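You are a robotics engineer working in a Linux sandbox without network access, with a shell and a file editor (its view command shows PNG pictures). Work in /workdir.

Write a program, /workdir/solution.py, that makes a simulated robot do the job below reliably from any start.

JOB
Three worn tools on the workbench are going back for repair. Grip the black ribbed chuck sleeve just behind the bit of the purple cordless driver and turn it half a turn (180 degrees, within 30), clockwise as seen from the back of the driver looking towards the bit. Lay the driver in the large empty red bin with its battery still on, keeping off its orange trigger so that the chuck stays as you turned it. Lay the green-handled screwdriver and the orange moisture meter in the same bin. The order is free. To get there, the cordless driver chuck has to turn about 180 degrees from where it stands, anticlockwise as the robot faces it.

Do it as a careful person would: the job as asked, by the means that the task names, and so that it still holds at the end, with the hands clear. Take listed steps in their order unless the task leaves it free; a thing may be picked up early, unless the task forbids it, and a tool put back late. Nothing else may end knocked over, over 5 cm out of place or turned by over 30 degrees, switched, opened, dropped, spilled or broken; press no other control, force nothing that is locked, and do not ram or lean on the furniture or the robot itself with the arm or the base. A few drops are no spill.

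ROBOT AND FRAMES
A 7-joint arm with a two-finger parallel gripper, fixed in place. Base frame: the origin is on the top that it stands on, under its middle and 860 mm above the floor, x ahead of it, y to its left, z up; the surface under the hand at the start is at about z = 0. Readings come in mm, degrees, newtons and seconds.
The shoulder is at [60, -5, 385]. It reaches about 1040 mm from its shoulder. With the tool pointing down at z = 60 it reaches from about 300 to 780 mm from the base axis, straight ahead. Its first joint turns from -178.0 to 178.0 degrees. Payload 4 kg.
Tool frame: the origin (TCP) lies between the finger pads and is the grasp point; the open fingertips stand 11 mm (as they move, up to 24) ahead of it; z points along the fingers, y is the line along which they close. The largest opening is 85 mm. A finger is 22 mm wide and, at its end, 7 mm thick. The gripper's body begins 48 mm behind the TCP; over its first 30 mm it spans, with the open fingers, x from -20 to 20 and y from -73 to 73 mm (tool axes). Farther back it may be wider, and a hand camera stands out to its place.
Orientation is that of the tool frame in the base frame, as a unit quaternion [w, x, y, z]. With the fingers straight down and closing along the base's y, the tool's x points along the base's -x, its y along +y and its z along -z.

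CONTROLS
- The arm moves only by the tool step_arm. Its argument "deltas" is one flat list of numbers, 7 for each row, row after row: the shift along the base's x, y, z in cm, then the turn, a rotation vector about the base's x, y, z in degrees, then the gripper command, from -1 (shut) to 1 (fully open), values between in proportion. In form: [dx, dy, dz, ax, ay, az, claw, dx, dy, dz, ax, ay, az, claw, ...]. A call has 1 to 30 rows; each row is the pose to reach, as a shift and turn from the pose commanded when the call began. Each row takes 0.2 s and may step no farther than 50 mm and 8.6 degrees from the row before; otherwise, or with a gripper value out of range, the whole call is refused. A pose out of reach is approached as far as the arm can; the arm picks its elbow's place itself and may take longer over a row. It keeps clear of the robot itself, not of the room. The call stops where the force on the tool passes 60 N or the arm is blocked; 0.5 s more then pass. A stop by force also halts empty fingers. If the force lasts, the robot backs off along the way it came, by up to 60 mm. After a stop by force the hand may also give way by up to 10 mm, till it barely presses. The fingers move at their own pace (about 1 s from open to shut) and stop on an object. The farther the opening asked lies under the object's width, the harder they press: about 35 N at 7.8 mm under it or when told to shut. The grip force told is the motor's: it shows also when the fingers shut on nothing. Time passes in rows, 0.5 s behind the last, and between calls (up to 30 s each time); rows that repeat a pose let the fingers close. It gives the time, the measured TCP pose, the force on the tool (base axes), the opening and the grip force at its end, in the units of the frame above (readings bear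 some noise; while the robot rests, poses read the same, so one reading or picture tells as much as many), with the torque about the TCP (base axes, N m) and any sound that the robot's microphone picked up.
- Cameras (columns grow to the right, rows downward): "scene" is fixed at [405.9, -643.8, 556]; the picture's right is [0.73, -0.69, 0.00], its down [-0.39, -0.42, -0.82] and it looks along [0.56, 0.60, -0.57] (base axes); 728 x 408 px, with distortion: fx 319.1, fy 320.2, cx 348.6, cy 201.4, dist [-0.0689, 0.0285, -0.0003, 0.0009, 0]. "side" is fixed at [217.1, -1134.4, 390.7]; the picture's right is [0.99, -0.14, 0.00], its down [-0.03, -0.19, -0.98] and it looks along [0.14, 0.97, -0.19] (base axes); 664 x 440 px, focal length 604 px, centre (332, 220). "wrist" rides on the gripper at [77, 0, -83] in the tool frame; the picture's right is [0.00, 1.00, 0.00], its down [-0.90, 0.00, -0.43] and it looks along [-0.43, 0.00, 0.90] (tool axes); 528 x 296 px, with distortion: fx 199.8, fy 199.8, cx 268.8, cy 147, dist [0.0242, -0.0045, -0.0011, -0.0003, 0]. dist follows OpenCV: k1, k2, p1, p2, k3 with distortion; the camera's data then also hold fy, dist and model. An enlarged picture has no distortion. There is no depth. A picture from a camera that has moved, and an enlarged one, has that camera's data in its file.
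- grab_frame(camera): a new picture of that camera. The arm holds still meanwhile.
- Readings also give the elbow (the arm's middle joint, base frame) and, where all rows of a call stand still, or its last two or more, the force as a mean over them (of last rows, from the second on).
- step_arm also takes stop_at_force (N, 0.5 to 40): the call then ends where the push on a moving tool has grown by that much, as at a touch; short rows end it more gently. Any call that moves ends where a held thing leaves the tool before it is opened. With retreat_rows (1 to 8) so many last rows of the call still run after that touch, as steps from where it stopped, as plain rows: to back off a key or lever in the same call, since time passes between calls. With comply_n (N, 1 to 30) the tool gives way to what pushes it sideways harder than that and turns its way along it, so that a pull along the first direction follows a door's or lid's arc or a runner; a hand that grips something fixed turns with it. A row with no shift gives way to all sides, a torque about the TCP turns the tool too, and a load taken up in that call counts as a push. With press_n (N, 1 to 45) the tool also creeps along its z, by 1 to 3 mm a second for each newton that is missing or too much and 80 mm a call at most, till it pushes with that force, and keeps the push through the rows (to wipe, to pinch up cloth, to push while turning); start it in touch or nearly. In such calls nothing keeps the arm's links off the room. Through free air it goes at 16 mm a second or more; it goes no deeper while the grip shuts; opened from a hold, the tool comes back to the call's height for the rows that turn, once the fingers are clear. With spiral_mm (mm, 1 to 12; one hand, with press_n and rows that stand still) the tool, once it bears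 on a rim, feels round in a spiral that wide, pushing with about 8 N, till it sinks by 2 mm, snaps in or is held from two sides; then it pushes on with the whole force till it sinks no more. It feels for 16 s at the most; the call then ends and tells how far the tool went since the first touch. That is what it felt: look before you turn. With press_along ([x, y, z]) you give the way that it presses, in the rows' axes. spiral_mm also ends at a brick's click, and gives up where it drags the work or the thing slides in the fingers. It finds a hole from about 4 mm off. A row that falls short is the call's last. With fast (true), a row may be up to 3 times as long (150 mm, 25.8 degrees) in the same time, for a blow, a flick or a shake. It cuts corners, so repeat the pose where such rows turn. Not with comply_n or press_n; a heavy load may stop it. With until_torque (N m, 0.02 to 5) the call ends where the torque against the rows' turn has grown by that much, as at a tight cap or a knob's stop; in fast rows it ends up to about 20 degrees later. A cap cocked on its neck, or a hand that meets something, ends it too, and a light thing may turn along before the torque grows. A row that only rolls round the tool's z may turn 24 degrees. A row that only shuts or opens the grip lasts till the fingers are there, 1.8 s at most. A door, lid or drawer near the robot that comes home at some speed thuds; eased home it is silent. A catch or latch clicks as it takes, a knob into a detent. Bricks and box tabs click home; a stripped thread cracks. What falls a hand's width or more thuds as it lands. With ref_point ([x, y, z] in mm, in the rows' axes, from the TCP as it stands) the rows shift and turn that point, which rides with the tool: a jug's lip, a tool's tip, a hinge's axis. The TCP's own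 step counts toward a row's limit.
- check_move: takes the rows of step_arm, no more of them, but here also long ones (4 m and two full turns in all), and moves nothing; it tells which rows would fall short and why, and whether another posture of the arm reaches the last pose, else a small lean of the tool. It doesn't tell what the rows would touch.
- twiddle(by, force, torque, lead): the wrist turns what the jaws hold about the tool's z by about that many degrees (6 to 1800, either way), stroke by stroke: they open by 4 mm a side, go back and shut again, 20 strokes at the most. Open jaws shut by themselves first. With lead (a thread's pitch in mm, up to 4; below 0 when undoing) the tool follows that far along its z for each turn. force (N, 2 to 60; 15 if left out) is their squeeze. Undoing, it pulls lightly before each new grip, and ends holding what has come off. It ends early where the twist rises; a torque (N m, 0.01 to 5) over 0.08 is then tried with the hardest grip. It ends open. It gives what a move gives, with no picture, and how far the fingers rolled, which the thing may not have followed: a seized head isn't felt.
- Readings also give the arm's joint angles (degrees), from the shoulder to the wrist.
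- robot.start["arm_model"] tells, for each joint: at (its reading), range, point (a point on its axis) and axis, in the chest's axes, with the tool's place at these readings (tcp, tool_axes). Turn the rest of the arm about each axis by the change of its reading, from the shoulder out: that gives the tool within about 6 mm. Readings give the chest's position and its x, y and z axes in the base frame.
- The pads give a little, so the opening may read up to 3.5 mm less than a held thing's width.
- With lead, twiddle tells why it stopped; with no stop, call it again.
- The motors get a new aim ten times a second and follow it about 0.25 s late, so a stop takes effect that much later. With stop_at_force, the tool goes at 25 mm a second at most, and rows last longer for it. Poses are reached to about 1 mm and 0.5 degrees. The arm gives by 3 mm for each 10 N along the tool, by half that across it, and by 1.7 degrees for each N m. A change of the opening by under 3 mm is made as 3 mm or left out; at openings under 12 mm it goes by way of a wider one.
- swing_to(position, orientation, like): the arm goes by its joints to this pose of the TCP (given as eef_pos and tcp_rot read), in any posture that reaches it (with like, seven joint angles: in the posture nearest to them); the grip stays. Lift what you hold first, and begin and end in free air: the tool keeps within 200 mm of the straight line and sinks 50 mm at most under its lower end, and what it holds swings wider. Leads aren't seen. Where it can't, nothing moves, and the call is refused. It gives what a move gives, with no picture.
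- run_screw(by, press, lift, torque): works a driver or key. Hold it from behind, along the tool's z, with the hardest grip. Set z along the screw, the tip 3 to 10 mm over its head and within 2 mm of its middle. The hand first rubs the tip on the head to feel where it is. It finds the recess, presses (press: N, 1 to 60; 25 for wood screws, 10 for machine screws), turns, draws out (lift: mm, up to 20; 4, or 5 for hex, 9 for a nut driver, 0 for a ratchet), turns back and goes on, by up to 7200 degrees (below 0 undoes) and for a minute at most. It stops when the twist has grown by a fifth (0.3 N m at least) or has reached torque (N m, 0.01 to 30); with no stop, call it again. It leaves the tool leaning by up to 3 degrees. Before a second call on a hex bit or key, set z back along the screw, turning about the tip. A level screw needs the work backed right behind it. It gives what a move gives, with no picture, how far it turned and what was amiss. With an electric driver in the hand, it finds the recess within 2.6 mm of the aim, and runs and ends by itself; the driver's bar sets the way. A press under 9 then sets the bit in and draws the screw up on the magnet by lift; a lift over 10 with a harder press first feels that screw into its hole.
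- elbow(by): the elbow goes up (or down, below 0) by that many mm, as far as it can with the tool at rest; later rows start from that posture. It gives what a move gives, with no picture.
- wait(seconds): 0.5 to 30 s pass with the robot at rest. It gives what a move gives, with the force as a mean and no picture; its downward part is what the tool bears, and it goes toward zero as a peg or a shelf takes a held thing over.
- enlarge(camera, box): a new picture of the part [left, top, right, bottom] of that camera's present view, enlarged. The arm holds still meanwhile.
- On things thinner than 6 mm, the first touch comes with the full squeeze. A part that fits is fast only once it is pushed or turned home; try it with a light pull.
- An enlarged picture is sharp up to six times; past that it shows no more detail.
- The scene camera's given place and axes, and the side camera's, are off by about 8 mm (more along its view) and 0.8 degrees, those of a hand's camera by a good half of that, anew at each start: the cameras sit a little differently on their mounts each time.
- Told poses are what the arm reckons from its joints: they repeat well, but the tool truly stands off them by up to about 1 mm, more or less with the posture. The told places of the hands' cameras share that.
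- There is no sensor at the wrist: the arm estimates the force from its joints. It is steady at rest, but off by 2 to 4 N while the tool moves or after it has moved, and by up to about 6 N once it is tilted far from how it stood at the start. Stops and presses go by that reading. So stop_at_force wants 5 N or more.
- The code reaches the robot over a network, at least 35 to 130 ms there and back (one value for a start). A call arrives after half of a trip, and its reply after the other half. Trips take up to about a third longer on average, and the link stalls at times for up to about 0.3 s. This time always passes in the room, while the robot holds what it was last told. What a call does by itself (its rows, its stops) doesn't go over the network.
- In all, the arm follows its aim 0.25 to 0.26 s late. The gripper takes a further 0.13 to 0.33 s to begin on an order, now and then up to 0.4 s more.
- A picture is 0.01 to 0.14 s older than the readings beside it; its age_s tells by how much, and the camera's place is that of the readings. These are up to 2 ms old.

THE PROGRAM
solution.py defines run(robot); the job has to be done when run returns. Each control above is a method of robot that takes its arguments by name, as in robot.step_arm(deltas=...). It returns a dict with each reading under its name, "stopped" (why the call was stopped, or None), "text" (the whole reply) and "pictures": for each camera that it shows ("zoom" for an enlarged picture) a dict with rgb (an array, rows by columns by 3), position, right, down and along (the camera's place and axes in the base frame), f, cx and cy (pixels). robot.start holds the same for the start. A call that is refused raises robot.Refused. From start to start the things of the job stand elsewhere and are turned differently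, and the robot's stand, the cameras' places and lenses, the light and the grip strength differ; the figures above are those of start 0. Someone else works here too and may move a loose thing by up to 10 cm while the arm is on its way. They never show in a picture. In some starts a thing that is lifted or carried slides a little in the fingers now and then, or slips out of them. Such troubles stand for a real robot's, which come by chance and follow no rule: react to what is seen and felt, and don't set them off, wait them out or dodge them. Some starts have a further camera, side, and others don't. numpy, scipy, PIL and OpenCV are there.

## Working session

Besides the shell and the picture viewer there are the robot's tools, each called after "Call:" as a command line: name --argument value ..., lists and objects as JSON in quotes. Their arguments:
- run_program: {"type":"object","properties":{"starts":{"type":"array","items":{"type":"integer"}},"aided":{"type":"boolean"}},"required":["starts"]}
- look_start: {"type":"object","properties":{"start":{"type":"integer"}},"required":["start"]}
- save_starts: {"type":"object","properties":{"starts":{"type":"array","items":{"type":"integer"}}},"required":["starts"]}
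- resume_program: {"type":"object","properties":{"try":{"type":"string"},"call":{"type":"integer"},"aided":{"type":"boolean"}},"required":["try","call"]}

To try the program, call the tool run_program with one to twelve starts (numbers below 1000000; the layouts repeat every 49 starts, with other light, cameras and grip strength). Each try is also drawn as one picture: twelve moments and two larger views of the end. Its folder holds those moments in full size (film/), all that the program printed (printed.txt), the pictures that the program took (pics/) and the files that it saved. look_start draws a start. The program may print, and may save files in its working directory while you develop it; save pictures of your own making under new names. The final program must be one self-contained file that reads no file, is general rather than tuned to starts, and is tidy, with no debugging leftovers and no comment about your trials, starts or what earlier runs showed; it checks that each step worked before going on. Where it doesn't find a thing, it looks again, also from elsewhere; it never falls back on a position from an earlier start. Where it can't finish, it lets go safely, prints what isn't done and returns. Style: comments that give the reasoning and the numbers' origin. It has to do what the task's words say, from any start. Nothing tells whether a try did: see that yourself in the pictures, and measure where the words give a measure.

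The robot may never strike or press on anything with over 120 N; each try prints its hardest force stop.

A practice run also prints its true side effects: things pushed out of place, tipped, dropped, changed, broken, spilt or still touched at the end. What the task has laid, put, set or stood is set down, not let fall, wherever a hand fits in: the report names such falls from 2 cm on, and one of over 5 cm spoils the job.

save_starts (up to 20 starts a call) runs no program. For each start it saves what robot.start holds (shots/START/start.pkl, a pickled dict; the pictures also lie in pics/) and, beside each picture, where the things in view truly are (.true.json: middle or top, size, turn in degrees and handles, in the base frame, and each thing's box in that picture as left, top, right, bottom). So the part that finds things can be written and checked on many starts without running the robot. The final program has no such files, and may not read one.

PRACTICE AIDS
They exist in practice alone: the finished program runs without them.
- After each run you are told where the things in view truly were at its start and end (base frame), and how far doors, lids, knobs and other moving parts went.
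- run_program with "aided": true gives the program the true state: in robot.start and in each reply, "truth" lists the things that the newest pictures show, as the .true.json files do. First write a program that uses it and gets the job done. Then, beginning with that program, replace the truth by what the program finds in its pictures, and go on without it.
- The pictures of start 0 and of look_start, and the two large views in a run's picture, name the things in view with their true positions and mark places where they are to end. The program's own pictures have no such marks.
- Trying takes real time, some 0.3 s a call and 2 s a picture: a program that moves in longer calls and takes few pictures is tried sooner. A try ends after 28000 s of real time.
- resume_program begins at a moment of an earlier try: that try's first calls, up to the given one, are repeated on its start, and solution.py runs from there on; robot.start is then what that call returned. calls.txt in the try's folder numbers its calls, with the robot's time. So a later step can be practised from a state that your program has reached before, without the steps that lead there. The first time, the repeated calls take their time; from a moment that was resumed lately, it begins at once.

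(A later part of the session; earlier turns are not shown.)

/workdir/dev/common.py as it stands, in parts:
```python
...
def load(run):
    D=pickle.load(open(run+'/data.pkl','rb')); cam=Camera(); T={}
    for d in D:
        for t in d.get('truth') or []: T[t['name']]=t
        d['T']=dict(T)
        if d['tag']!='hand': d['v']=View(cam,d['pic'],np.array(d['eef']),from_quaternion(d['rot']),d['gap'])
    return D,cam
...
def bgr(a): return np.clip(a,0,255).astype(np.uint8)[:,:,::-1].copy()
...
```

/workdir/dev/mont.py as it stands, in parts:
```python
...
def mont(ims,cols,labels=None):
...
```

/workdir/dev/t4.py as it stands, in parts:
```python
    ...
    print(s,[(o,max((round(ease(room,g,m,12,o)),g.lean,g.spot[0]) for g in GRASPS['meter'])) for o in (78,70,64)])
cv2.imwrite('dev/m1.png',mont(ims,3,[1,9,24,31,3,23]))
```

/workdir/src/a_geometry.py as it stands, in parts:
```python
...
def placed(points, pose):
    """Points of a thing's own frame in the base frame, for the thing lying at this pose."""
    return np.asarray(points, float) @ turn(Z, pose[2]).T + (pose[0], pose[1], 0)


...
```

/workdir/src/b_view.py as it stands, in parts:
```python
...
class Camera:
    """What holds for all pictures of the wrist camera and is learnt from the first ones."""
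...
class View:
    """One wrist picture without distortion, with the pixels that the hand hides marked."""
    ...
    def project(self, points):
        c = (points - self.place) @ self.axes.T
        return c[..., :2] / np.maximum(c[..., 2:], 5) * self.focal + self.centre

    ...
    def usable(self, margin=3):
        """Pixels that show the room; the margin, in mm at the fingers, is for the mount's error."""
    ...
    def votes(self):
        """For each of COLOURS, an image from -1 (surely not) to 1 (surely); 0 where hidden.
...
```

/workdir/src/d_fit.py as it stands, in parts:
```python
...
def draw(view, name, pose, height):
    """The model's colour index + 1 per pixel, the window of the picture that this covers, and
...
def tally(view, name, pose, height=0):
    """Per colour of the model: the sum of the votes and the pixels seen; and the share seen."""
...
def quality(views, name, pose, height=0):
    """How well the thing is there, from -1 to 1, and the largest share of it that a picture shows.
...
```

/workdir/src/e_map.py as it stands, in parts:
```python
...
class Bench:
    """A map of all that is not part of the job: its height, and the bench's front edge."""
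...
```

```bash
cd /workdir && cat src/h_plan.py
```

```text
# ------------------------------------------------------------------------------------------
# Plans.  A plan's score is its least clearance in mm, less a little for whatever is awkward.
# ------------------------------------------------------------------------------------------

ENOUGH = 25.0       # more clearance than this brings nothing
GOOD = 8.0          # a score that leaves twice the error of a close look
LIGHT = ("screwdriver", "meter")
HANDY = 695         # the farthest that an upright hand gets at the driver's handle, with 25 to spare


class Grasp(collections.namedtuple("Grasp", "name spot back azimuth lean width opening hover")):
    """How the hand holds a thing, in the thing's frame.  The TCP stays `back` mm behind `spot`;
    `hover` mm higher the open fingers just clear the thing."""

    def tool(self, pose, base=0, roll=0):
        """The tool pose for the thing lying at this pose, with the fingertips 3 mm up at least."""
        R = hand(pose[2] + self.azimuth, self.lean, roll)
        p = placed(self.spot, pose) - self.back * R[:, 2]
        lowest = p[2] + R[2, 2] * tip_ahead(self.width) - abs(R[2, :2]) @ (11, self.width / 2 + 7)
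        return p + (base + max(0, 3 - lowest)) * Z, R

    def reach(self, pose, base=0):
        """The same, but rolled towards the arm by up to 12 degrees where it is too far otherwise."""
        p, R = self.tool(pose, base)
        inward = -np.sign(R[:, 1] @ (p - SHOULDER))
        for roll in range(1, 13):
            if not too_far(p, R):
                break
            p, R = self.tool(pose, base, inward * roll)
        return p, R

    def thing(self, p, R):
        """The pose of the thing held so, for the tool at this pose."""
        x, y, _ = p + self.back * R[:, 2]
        return compose((x, y, attitude(R)[0] - self.azimuth), (-self.spot[0], -self.spot[1], 0))

    def as_seen(self, pose, p, R):
        """The grasp as it really is, if the thing is at this pose and the tool at that one."""
        x, y, _ = placed(p + self.back * R[:, 2], inverse(pose))
        return self._replace(spot=(x, y, self.spot[2]), azimuth=wrap(attitude(R)[0] - pose[2]))


def grasps(name, spot, back, line, leans, *sizes):
    """Grasps across a part that runs along `line`, with the camera on either side.  The leans
    count positive where the wrist goes back along that line."""
    return [Grasp(name, spot, back, line + flip, -lean if flip else lean, *sizes)
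            for lean in leans for flip in (0, 180)]


# The first spot of each thing is near its balance point, the others are for when that one is
# hemmed in.  The leans stop where the palm would meet the meter's upright switch or the driver's
# foot.  On the driver's handle the pads stay 25 mm and more from the trigger.
GRASPS = {
    "screwdriver": [grasp for opening in (54, 44) for x in (15, -8, 34) for grasp in
                    grasps("screwdriver", (x, 0, 15), 10, 0, (0, 13, -13, 26, -26, 38, -38), 32, opening, 42)],
    "meter": [grasp for opening in (76, 66) for x, back in ((8, 25), (24, 35), (38, 38), (-10, 5)) for grasp in
              grasps("meter", (x, 0, 15), 10, 0, sorted({0, min(back, 13), -13, back, -26, -38}, key=abs),
                     56, opening, 36)],
    "driver": grasps("driver", (0, -2, 34), 3, 84, (0, 12, -12, 19, -24), 44, 72, 60),
}
CHUCK = (110, *CHUCK_AXIS)       # the middle of the ribbed sleeve
CHUCK_GRASPS = grasps("driver", CHUCK, 8, 0, (0, -10, 10, -20, 20, -30), 39, 57, 50)

# Three ways of lying flat in the bin, side by side, with room for the fingers: found by
# maximising the least gap, in the bin's frame.  Each also serves turned by half a turn.
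PACKINGS = [
    {"driver": (-70, 3, 1), "meter": (59, 11, 44), "screwdriver": (47, -109, 55)},
    {"driver": (-73, 4, 0), "meter": (63, 26, 19), "screwdriver": (93, -47, 225)},
    {"driver": (-73, 4, -1), "meter": (74, -17, 270), "screwdriver": (19, -109, 90)},
    {"driver": (-73, 5, 0), "meter": (76, -93, 41), "screwdriver": (45, -23, 54)},
]
PACKINGS += [{name: compose((0, 0, 180), slot) for name, slot in packing.items()} for packing in PACKINGS]

# Take with `grasp`, slide through the poses of `way`, and (if there is one) carry to `target`.
Move = collections.namedtuple("Move", "score grasp way target")
NO_MOVE = Move(-FAR, None, None, None)


def best_of(moves):
    return max(moves, key=lambda move: move.score, default=NO_MOVE)


def ease(room, grasp, pose, most_roll=0, opening=None):
    """The score of the hand being at the thing, were that at this pose.  Little play for the
    fingers spoils it too: with 5 mm a side it can just be good."""
    p, R = grasp.reach(pose, room.base(grasp.name, pose))
    roll = abs(attitude(R)[2])
    if roll > most_roll + 0.5 or not within_reach(p, R):
        return -FAR
    play = (grasp.opening - grasp.width) / 2 - roll / 4       # between an open finger and the thing
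    clear = min(room.clearance(hand_at(p, R, opening or grasp.opening), grasp.name), 6 * (play - 3.5))
    off_balance = abs(grasp.spot[0] - GRASPS[grasp.name][0].spot[0]) if grasp.name in LIGHT else 0
    return min(clear, ENOUGH) - 0.1 * abs(grasp.lean) - 0.8 * roll - 0.25 * off_balance


def shifts(pose, step, count, swivel=0, turns=0):
    """A grid of poses around this one: `count` steps each way and `turns` swivels each way."""
    grid = np.mgrid[-count:count + 1, -count:count + 1, -turns:turns + 1]
    return pose + np.moveaxis(grid, 0, -1) * (step, step, swivel)


def slide_room(room, name, poses, *skip):
    """The clearance at poses to which the thing is slid.  Where it lies may be tight through no
    fault of the way, so the way only has to widen from there, by 1 mm in 5."""
    start = room.poses[name]
    tight = max(ENOUGH - room.room_for(name, [start], *skip)[0], 0)
    grace = np.maximum([tight - 0.2 * apart(start, pose) for pose in poses], 0)
    return np.minimum(room.room_for(name, poses, *skip) + grace, ENOUGH)


def straight_slides(room, name, ends, *skip):
    """For each end pose, the least clearance on the straight way there."""
    return np.min([slide_room(room, name, [blend(room.poses[name], end, share) for end in ends], *skip)
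                   for share in np.linspace(1, 0, 7, endpoint=False)], 0)


class WaysOut:
    """The widest ways along the bench to poses at which a thing can be lifted.  The driver has
    to come nearer, often turning as it goes; a light thing only out from under the driver's bit."""

    TOLL = 0.25 * np.linalg.norm(np.mgrid[-1:2, -1:2, -1:2], axis=0)      # keeps the ways short

    def __init__(self, room, name):
        def headroom(poses):
            lifted = np.min([room.room_for(name, poses, lift=lift) for lift in (10, 20, 30)], 0)
            return np.where(lifted < room.room_for(name, poses) - 3, lifted, ENOUGH)

        pose = room.poses[name]
        if name == "driver":
            self.grid = shifts(pose, 13, 13, 8, 12)
        else:
            self.grid = shifts(pose, 12, 0 if headroom([pose])[0] > GOOD else 8)
        self.start = tuple(np.array(self.grid.shape[:3]) // 2)
        out = radius(np.moveaxis(self.grid, -1, 0))
        allowed = room.bench.inland(self.grid) >= min(60, room.bench.inland(pose) - 1)
        if name == "driver":
            allowed &= (out > min(radius(pose), 570) - 40) & (out < max(radius(pose) + 1, HANDY))
        clear = np.full(allowed.shape, -np.inf)
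        clear[allowed] = slide_room(room, name, self.grid[allowed])
        self.width = np.full(allowed.shape, -FAR)
        self.width[self.start] = ENOUGH
        for _ in range(2 * len(clear)):
            onward = ndimage.grey_dilation(self.width, structure=-self.TOLL, mode="constant", cval=-FAR)
            self.width = np.maximum(self.width, np.minimum(onward, clear))
        cells = np.argwhere(self.width > -GOOD)
        scores = self.width[tuple(cells.T)]
        if name != "driver":
            scores = np.minimum(scores, headroom(self.grid[tuple(cells.T)]))
        self.ends = [(scores[k], tuple(cells[k])) for k in np.argsort(-scores)]

    def way_to(self, cell):
        width, way = np.pad(self.width, 1, constant_values=-np.inf), [self.grid[cell]]
        while cell != self.start:
            around = width[tuple(slice(k, k + 3) for k in cell)] - self.TOLL
            around[around + self.TOLL <= self.width[cell]] = -np.inf
            cell = tuple(np.add(cell, np.unravel_index(around.argmax(), around.shape)) - 1)
            way.append(self.grid[cell])
        return way[::-1]


def plan_carry(room, name, targets, most_burden=MOST_BURDEN, ways=None):
    """The best way of taking the thing from where it lies to one of these poses."""
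    def bearable(grasp, pose):
        # The first test only saves time: a degree of lean gains less than 2.5 mm.
        return name != "driver" or (radius(pose) < 595 + 2.5 * abs(grasp.lean)
                                    and burden(*grasp.tool(pose)) <= most_burden)

    best, ways = NO_MOVE, ways or WaysOut(room, name)
    for grasp, target in itertools.product(GRASPS[name], targets):
        if not bearable(grasp, target):
            continue
        # In the bin the fingers open by just 7 mm a side, and their place is known better.
        score = ease(room, grasp, target, opening=grasp.width + 14) + 4
        if score > best.score:
            score = min(score, ease(room, grasp, room.poses[name], 12))
        ends = itertools.takewhile(lambda end: min(score, end[0]) > best.score, ways.ends)
        for sliding, cell in itertools.islice((end for end in ends if bearable(grasp, ways.grid[end[1]])), 5):
            way = ways.way_to(cell)
            holding = min(ease(room, grasp, pose, 12, grasp.width) for pose in way[::-3])
            best = best_of([best, Move(min(score, sliding, holding), grasp, way, target)])
    return best


def slots_for(name, bin_pose, packing):
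    """Where the thing may lie in the bin; the meter fits either way round."""
    slot = compose(bin_pose, packing[name])
    return [slot, compose(slot, (4, 0, 180))] if name == "meter" else [slot]


def roomiest(room, name, pose, step, count, swivel=0, turns=0, skip=()):
    """The pose near this one at which the thing is farthest from everything else."""
    poses = shifts(pose, step, count, swivel, turns).reshape(-1, 3)
    clear = np.minimum(room.room_for(name, poses, *skip), ENOUGH)
    return poses[np.argmax(clear - [0.15 * apart(pose, other) for other in poses])]


def rolled(grasp, pose, degrees):
    """The tool pose on the chuck, rolled clockwise about its axis as seen from the back."""
    about, middle = turn(heading(pose[2]), degrees), placed(CHUCK, pose)
    p, R = grasp.tool(pose)
    return middle + about @ (p - middle), about @ R


def plan_strokes(room):
    """A grasp of the chuck and the range (low, high) of roll that is free for it.  Beyond 30
    degrees the open fingers' knuckles would come near the bench and the trigger."""
    pose, best = room.poses["driver"], (-FAR, None, None)
    for grasp in CHUCK_GRASPS:
        free = {}
        for degrees in range(-30, 31, 10):
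            p, R = rolled(grasp, pose, degrees)
            free[degrees] = room.clearance(hand_at(p, R, grasp.opening), "driver") if within_reach(p, R) else -FAR
        for low, high in itertools.product(range(-30, 1, 10), range(0, 31, 10)):
            if high - low >= 30:
                clear = min(ENOUGH, *(value for degrees, value in free.items() if low <= degrees <= high))
                score = clear - 0.2 * abs(grasp.lean) - 0.25 * (60 - high + low)
                best = max(best, (score, grasp, (low, high)), key=lambda plan: plan[0])
    return best


def plan_drag(room):
    """Pull the driver by its chuck till the handle is within reach.  It trails like a caster, so
    it keeps its bearing best if it is pulled along the line from its balance point to the chuck."""
    pose, ends, askew = room.poses["driver"], [], []
    for degrees in range(-40, 41, 10):
        way = heading(pose[2] + bearing(CHUCK) + degrees)
        for length in range(10, 330, 5):
            if radius(pose + length * way) <= HANDY - 10:
                ends.append(pose + length * way)
                askew.append(0.2 * abs(degrees))
                break
    if not ends:
        return NO_MOVE
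    scores = straight_slides(room, "driver", ends) - askew
    end = ends[np.argmax(scores)]
    return best_of(Move(min(max(scores), ease(room, grasp, pose, 8), ease(room, grasp, end)), grasp, [pose, end], None)
                   for grasp in CHUCK_GRASPS)


def plan_bin_slide(room, end):
    """A grip on one of the bin's walls for sliding it to this pose.  The bin keeps its bearing
    best if the way runs through the grip and the middle of its weight (3 N, the driver 16 N)."""
    pose = room.poses["bin"]
    inside = {name: compose(inverse(pose), room.poses[name]) for name in GRASPS if room.in_bin(name)}
    middle = inside["driver"][:2] * 16 / 22 if "driver" in inside else np.zeros(2)
    way = heading(bearing(end - pose) - pose[2])
    after = room.having({"bin": end, **{name: compose(end, place) for name, place in inside.items()}})
    moves = []
    for side in range(4):
        out, across = heading(90 * side), heading(90 * side + 90)
        wall, half = BIN_HALF[side % 2] - BIN_WALL / 2, BIN_HALF[1 - side % 2] - 30
        for along in np.linspace(-half, half, 13):
            spot = wall * out + along * across + (BIN_RIM - 8) * Z
            offset = abs(np.cross(way, spot - (*middle, 0))[2])
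            for grasp in grasps("bin", tuple(spot), 14, 90 * side + 90, (0, 15, -15), BIN_WALL, 30, 34):
                score = ease(room, grasp, pose, 12)
                if score > -FAR:
                    score = min(score, ease(after, grasp, end, 12))
                    moves.append(Move(score - offset * (0.2 if "driver" in inside else 0.1), grasp, [pose, end], None))
    return best_of(moves)


def corridor(room, end):
    """The bin's outline along its way to this pose."""
    return [("bin's outline", blend(room.poses["bin"], end, share)) for share in np.linspace(0, 1, 7)]


def in_the_way(room, end):
    """The light things that the bin would touch on its way here, or leave no room to grip."""
    names = []
    for name in LIGHT:
        points = placed(skin_of(name), room.poses[name])
        gaps = [room.distance(points, *solid) for solid in corridor(room, end)]
        there = room.having({"bin": end})
        if apart(room.poses["bin"], end) > 1 and not room.in_bin(name) and (
                min(gaps) < min(gaps[0] - 2, 15)
                or gaps[-1] < 50 and max(ease(there, grasp, room.poses[name], 12) for grasp in GRASPS[name]) < 12):
            names.append(name)
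    return names


def packed(room, packing, *names):
    """The room with these things in their slots."""
    return room.having({name: compose(room.poses["bin"], packing[name]) for name in names})


def plan_parking(room, name, bin_end, packing):
    """Put a light thing on bare bench, out of the bin's way, where it is easy to take to its slot."""
    pose, inland = room.poses[name], room.bench.inland
    later = packed(room.having({"bin": bin_end}), packing, *LIGHT[:LIGHT.index(name)])
    spots = np.array([spot for spot in shifts(pose, 30, 14, 30, 6)[:, :, 1:].reshape(-1, 3)
                      if 260 < radius(spot) < 690 and inland(spot) > 60
                      and inland(placed(skin_of(name)[::20], spot)).min() > 25])
    clear = np.minimum(room.reserving(corridor(room, bin_end)).room_for(name, spots), 45)
    best, ways = NO_MOVE, WaysOut(room, name)
    for k in np.argsort([0.02 * apart(pose, spot) for spot in spots] - clear)[:80]:
        move = plan_carry(room, name, [spots[k]], ways=ways)
        if move.score > best.score:
            onward = plan_carry(later.having({name: spots[k]}), name, slots_for(name, bin_end, packing))
            best = best_of([best, move._replace(score=min(move.score, onward.score, clear[k] - 15))])
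        if best.score > GOOD + 2:
            break
    return best


def plan_driver(room, slot, most_burden):
    """The score of all that is left to do with the driver, once the light things are in the bin."""
    score = ENOUGH
    if radius(room.poses["driver"]) > HANDY:
        drag = plan_drag(room)
        if drag.grasp is None:
            return -FAR
        score, room = drag.score, room.having({"driver": drag.way[-1]})
    return min(score, plan_strokes(room)[0], plan_carry(room, "driver", [slot], most_burden).score)


def plan_work_place(room, packings, most_burden):
    """Where the bin has to stand while it is filled, and how it is to be packed.

    The shoulder cannot hold the driver as far out as the bin mostly stands, so the bin is pulled
    in by as little as serves, and pushed back afterwards."""
    pose, inland = room.poses["bin"], room.bench.inland
    most_burden -= 0.4        # 8 mm, for the bin may not end just where it was meant to

    def serves(end, packing):
        slots = {name: compose(end, slot) for name, slot in packing.items()}
        return (min(inland(slot) for slot in slots.values()) > 25 and radius(slots["driver"]) < 650
                and any(burden(*grasp.tool(slots["driver"])) < most_burden for grasp in GRASPS["driver"])
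                and all(any(within_reach(*grasp.tool(slots[name])) for grasp in GRASPS[name][:6]) for name in LIGHT))

    def outcome(end, packing, to_beat):
        there, scores, parked = room.having({"bin": end}), [2 * GOOD], in_the_way(room, end)
        for name in LIGHT:
            if not room.in_bin(name) and name not in parked:      # at worst it is gripped anew on the way
                scores.append(max(plan_carry(there, name, slots_for(name, end, packing)).score, GOOD))
            there = packed(there, packing, name)
        if min(scores) > to_beat:
            scores.append(plan_driver(there, compose(end, packing["driver"]), most_burden))
        return min(scores)

    # With its middle 110 mm behind the edge, the bin stands firm wherever the driver lies in it.
    ends = np.array([pose] + [end for end in shifts(pose, 14, 28).reshape(-1, 3)
                              if 480 < radius(end) < 690 and 110 < inland(end) < 230])
    merit = straight_slides(room, "bin", ends, *(name for name in GRASPS if name in LIGHT or room.in_bin(name)))
    merit += 0.05 * np.minimum(inland(ends), 150) - 0.02 * np.linalg.norm(ends - pose, axis=1)
    merit -= [2 * len(in_the_way(room, end)) for end in ends]
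    merit[0] += 5             # best of all if it can stay
    # For each packing: the best place as such, and two that leave the driver more room on the bench.
    options = set()
    for number, packing in enumerate(packings):
        for bias in (0, -0.3 * inland(ends), -0.3 * inland(ends) + 0.1 * radius(ends.T)):
            serving = (k for k in np.argsort(-merit - bias) if serves(ends[k], packing))
            options.update((k, number) for k in itertools.islice(serving, 1))
    best = -np.inf, None, None
    for k, number in sorted(options, key=lambda option: -merit[option[0]]):
        if merit[k] + 2 * GOOD < best[0] + 2:
            break
        total = merit[k] + outcome(ends[k], packings[number], best[0] - merit[k])
        best = max(best, (total, ends[k], packings[number]), key=lambda plan: plan[0])
    return best
```

```bash
cd /workdir && cat dev/mont.py && cat >> dev/common.py <<'EOF'
def loadrun(run):
    D=pickle.load(open(run+'/data.pkl','rb')); cam=Camera(); cam.__dict__.update(D['cam'])
    bench=None
    if D['bench']: bench=Bench.__new__(Bench); bench.__dict__.update(D['bench'])
    for d in D['data']: d['v']=View(cam,d['pic'],d['p'],d['R'],d['gap'])
    return D['data'],cam,bench
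def outline(im,v,name,pose,h,col,s):
    for c,part in MODELS[name]:
        uv=np.clip((v.project(placed(part,pose)+h*Z)+.5)*s,-5000,5000).astype(np.int32)
        cv2.polylines(im,[cv2.convexHull(uv)],True,col,1)
def shown(v,items,s=1.5,mask=True):
    im=bgr(v.rgb); 
    if mask: u=v.usable(); im[~u]=(im[~u]*.6).astype(np.uint8)
    im=cv2.resize(im,None,fx=s,fy=s)
    for name,pose,h,col in items:
        if pose is not None: outline(im,v,name,pose,h,col,s)
    return im
def grid(ims,n):
    ims=list(ims); ims+=[ims[0]*0]*(-len(ims)%n)
    return np.vstack([np.hstack(ims[i:i+n]) for i in range(0,len(ims),n)])
EOF
cat > dev/r1.py <<'EOF'
from common import *
run=sys.argv[1]; D,cam,bench=loadrun(run); ims=[]
for k in map(int,sys.argv[2:]):
    d=D[k]; it=[]
    for name,last,h,r,a,poses,held in d.get('located',[]):
        it+=[(name,d['true'][name],h,(0,255,0)),(name,r,h,(0,0,255))]
    im=shown(d['v'],it); cv2.putText(im,str(k),(5,20),0,.7,(255,0,0),2); ims.append(im)
cv2.imwrite('dev/m1.png',grid(ims,2))
EOF
python3 dev/r1.py runs/011_start0 30 60 17 27 22 25
```

```text
import sys,cv2,numpy as np
def mont(ims,cols,labels=None):
    h=max(i.shape[0] for i in ims); w=max(i.shape[1] for i in ims)
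    rows=(len(ims)+cols-1)//cols
    M=np.zeros((rows*h,cols*w,3),np.uint8)
    for k,i in enumerate(ims):
        i=i.copy()
        if labels: cv2.putText(i,str(labels[k]),(4,18),0,0.6,(0,255,255),2)
        M[k//cols*h:k//cols*h+i.shape[0],k%cols*w:k%cols*w+i.shape[1]]=i
    return M
if __name__=='__main__':
    out=sys.argv[1]; cols=int(sys.argv[2]); sc=float(sys.argv[3]); fs=sys.argv[4:]
    ims=[cv2.resize(cv2.imread(f),None,fx=sc,fy=sc,interpolation=cv2.INTER_CUBIC if sc>1 else cv2.INTER_AREA) for f in fs]
    cv2.imwrite(out,mont(ims,cols,[f.split('/')[1][:12]+' '+f.split('/')[-1][:-4] if '/' in f else f for f in fs]))
```

View /workdir/dev/m1.png

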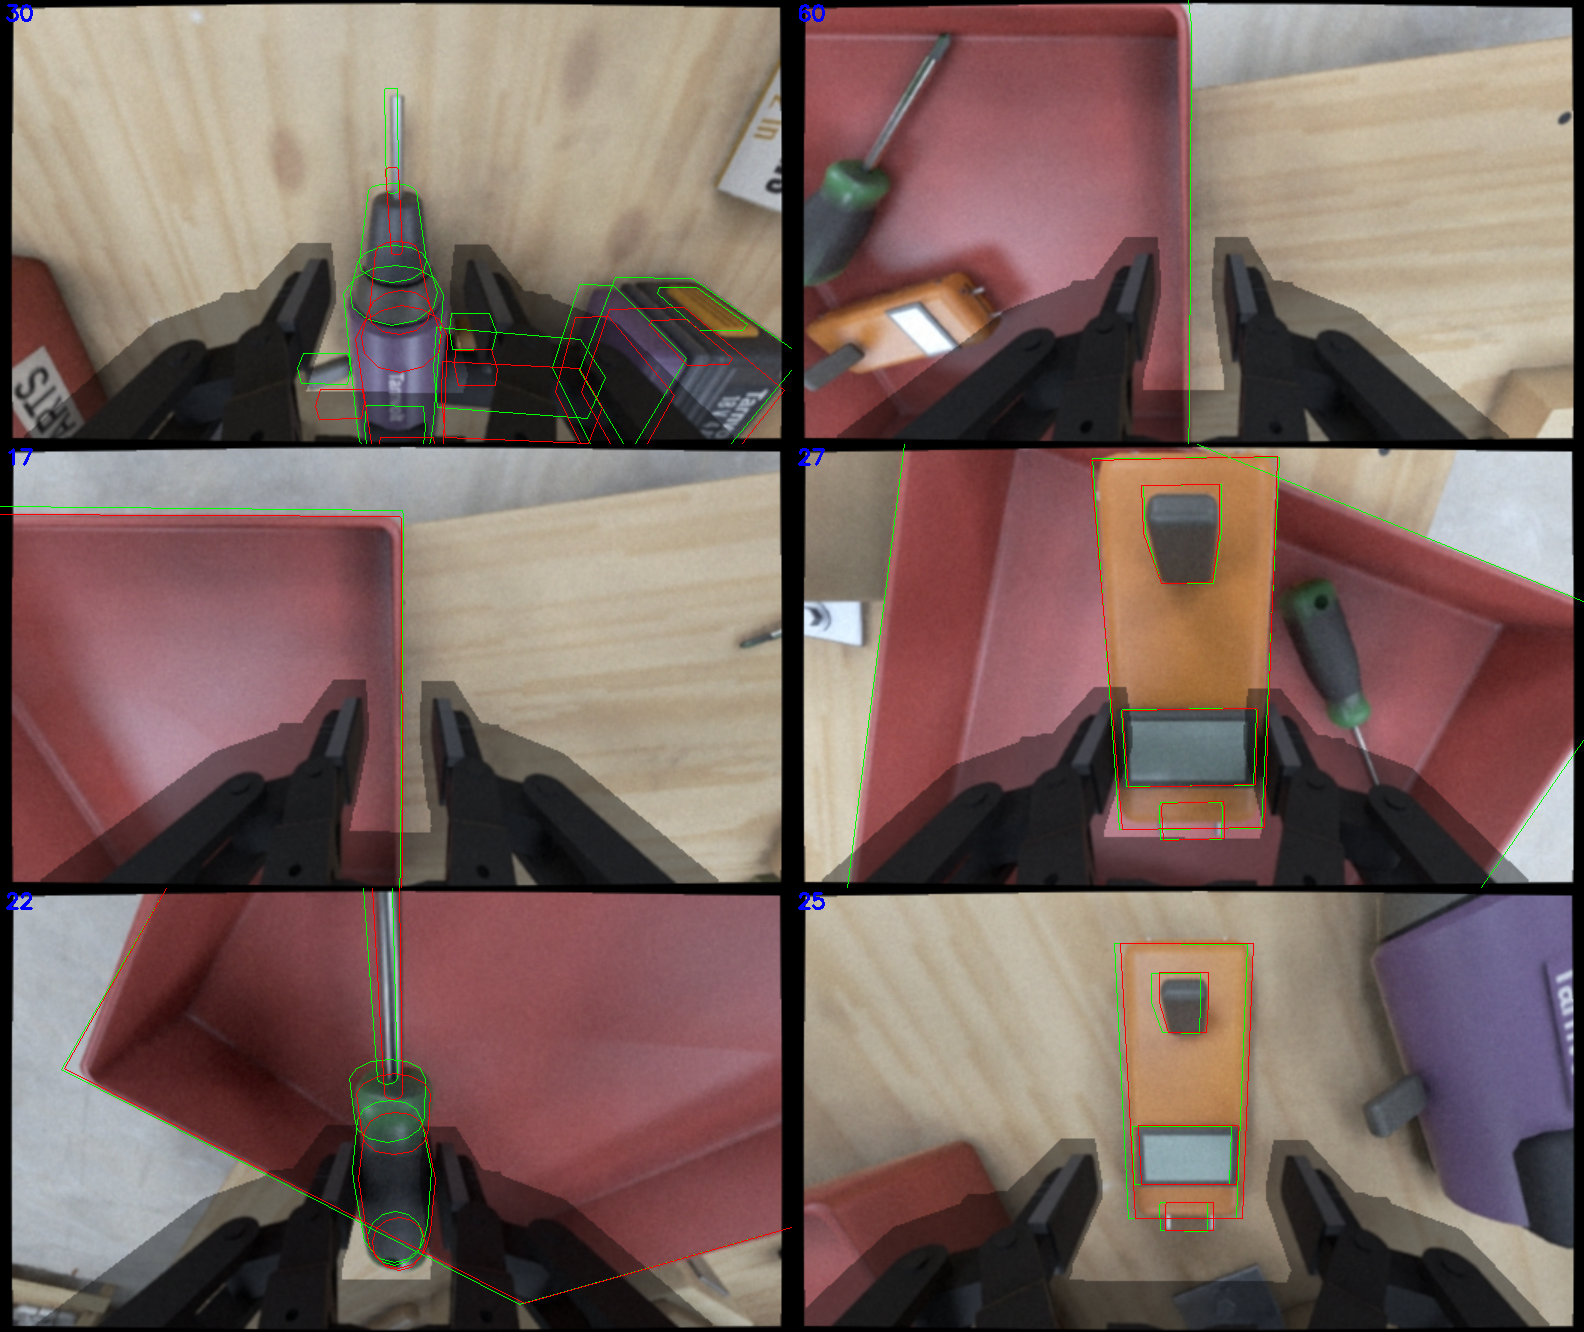

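```bash
cd /workdir && cat > dev/r2.py <<'EOF'
from common import *
run=sys.argv[1]; D,cam,bench=loadrun(run); ims=[]
for k in map(int,sys.argv[2].split(',')):
    d=D[k]; v=d['v']; vo,u=v.votes()
    ims.append(bgr(v.rgb))
    for c in sys.argv[3:]:
        im=cv2.cvtColor(((vo[COLOURS.index(c)]+1)*127).astype(np.uint8),cv2.COLOR_GRAY2BGR); cv2.putText(im,c,(5,20),0,.7,(255,0,0),2); ims.append(im)
    for name,last,h,r,a,poses,held in d.get('located',[]):
        for p in (d['true'][name],r,last):
            if p is not None: print(k,name,p,tally(v,name,p,h),quality([v],name,p,h))
cv2.imwrite('dev/m1.png',grid(ims,len(sys.argv)-2))
EOF
python3 dev/r2.py runs/011_start0 30,29,60 dark purple red
```

```text
30 driver [ 649.  485. -180.] (array([   0.  ,  -16.31,    0.  , -211.48,    0.  ,  658.3 ,    0.  ,    0.  ,  288.89]), array([    0.,    28.,     0.,  5201.,     0., 10600.,     0.,     0.,   577.]), np.float64(0.5259768691456093)) (np.float64(0.04384959013334695), np.float64(0.5259768691456093))
30 driver [ 681.03  492.48 -177.6 ] (array([   0.  ,  -43.83,    0.  , 1493.49,    0.  , 2743.62,    0.  ,    0.  ,  114.58]), array([   0.,   50.,    0., 3037.,    0., 6315.,    0.,    0.,  394.]), np.float64(0.3899074454083582)) (np.float64(0.43975617705100967), np.float64(0.3899074454083582))
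30 driver [ 649.09  486.37 -180.  ] (array([  0.  ,  -3.46,   0.  , -11.76,   0.  , 776.01,   0.  ,   0.  , 410.21]), array([    0.,    15.,     0.,  5199.,     0., 10620.,     0.,     0.,   597.]), np.float64(0.52723717215279)) (np.float64(0.07126801347752983), np.float64(0.52723717215279))
29 driver [ 649.  485. -180.] (array([   0.  ,   78.46,    0.  , 2194.72,    0.  , 3990.12,    0.  ,    0.  ,  113.64]), array([   0.,  273.,    0., 3165.,    0., 8705.,    0.,    0.,  140.]), np.float64(1.0)) (np.float64(0.5191690592581925), np.float64(1.0))
29 driver [ 649.09  486.37 -180.  ] (array([   0.  ,   79.17,    0.  , 2326.6 ,    0.  , 4057.84,    0.  ,    0.  ,  121.82]), array([   0.,  280.,    0., 3188.,    0., 8639.,    0.,    0.,  145.]), np.float64(0.9999183873337142)) (np.float64(0.5374983847815248), np.float64(0.9999183873337142))
29 driver [ 648.34  486.37 -180.  ] (array([   0.  ,   69.57,    0.  , 2281.93,    0.  , 3990.55,    0.  ,    0.  ,  112.28]), array([   0.,  273.,    0., 3135.,    0., 8698.,    0.,    0.,  129.]), np.float64(1.0)) (np.float64(0.5275302385936204), np.float64(1.0))
60 bin [703. -33. 172.] (array([    0.  ,     0.  , 32311.87,     0.  ,     0.  ,     0.  ,     0.  ,     0.  ,     0.  ]), array([    0.,     0., 57758.,     0.,     0.,     0.,     0.,     0.,     0.]), np.float64(0.2751254366465545)) (np.float64(0.5594353532924754), np.float64(0.2751254366465545))
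60 bin [701.66 -30.76 172.43] (array([    0.  ,     0.  , 32183.36,     0.  ,     0.  ,     0.  ,     0.  ,     0.  ,     0.  ]), array([    0.,     0., 57979.,     0.,     0.,     0.,     0.,     0.,     0.]), np.float64(0.27514363270523023)) (np.float64(0.5550865004404744), np.float64(0.27514363270523023))
```

View /workdir/dev/m1.png

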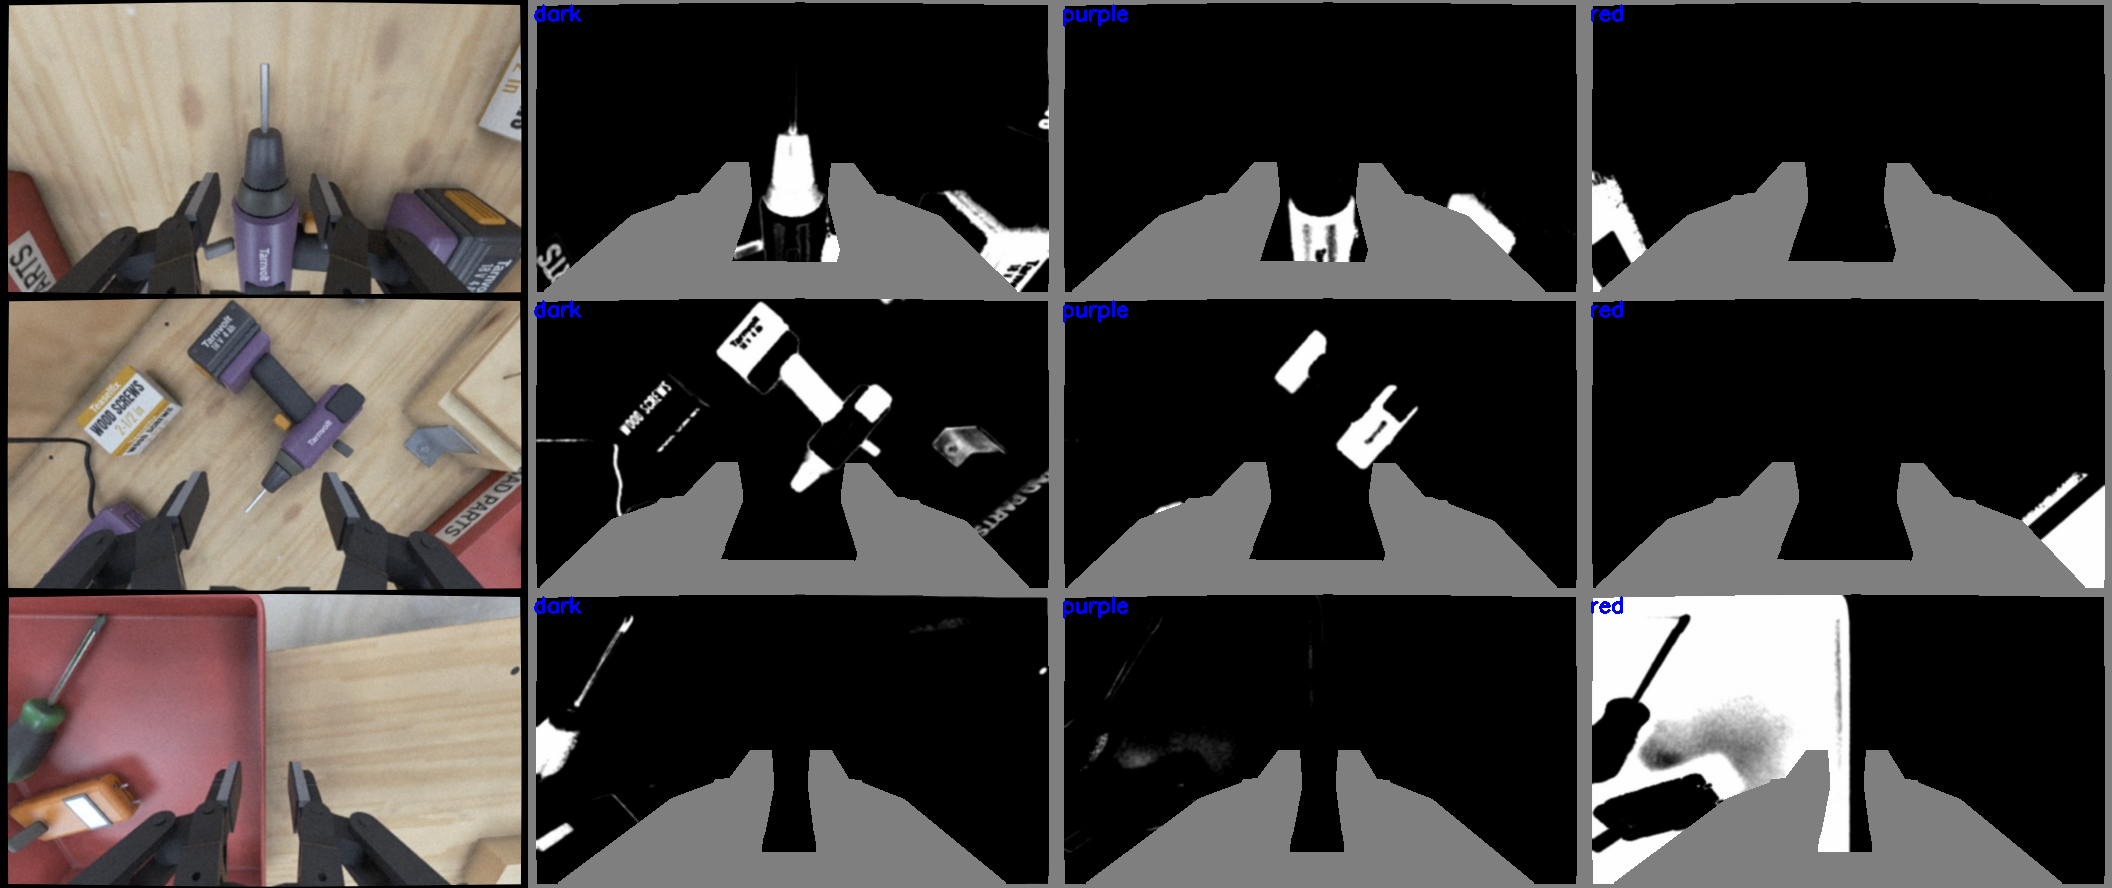

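```bash
cd /workdir && cat > dev/r3.py <<'EOF'
from common import *
PAL=np.array([(0,0,0),(90,90,90),(0,140,255),(0,0,200),(200,60,160),(0,200,0),(40,40,40),(0,90,0),(170,170,170),(255,255,255)],np.uint8)
def panel(v,name,pose,h,s=3):
    lab,win,_=draw(v,name,pose,h); L=np.zeros(v.rgb.shape[:2],np.uint8); L[win]=lab
    vo,u=v.votes(); ag=np.zeros(L.shape)
    for k in range(1,len(COLOURS)): ag[L==k+1]=vo[k][L==k+1]
    a=bgr(v.rgb*1.2); b=np.where(L[...,None]>0,PAL[L],a//2+100); c=a.copy(); c[ag<-.2]=(0,0,255)
    w=np.s_[max(win[0].start-15,0):win[0].stop+15,max(win[1].start-15,0):win[1].stop+15]
    out=np.hstack([x[w] for x in (a,b,c)]); s=min(s,1900/out.shape[1])
    return cv2.resize(out,None,fx=s,fy=s,interpolation=cv2.INTER_NEAREST)
if __name__=='__main__':
    run=sys.argv[1]; D,cam,bench=loadrun(run); name=sys.argv[2]; ims=[]
    for k in map(int,sys.argv[3:]):
        d=D[k]; h=[l[2] for l in d['located'] if l[0]==name][0]; ims.append(panel(d['v'],name,d['true'][name],h))
    cv2.imwrite('dev/m1.png',mont(ims,1))
EOF
python3 dev/r3.py runs/011_start0 driver 29 30
```

```text
(no output)
```

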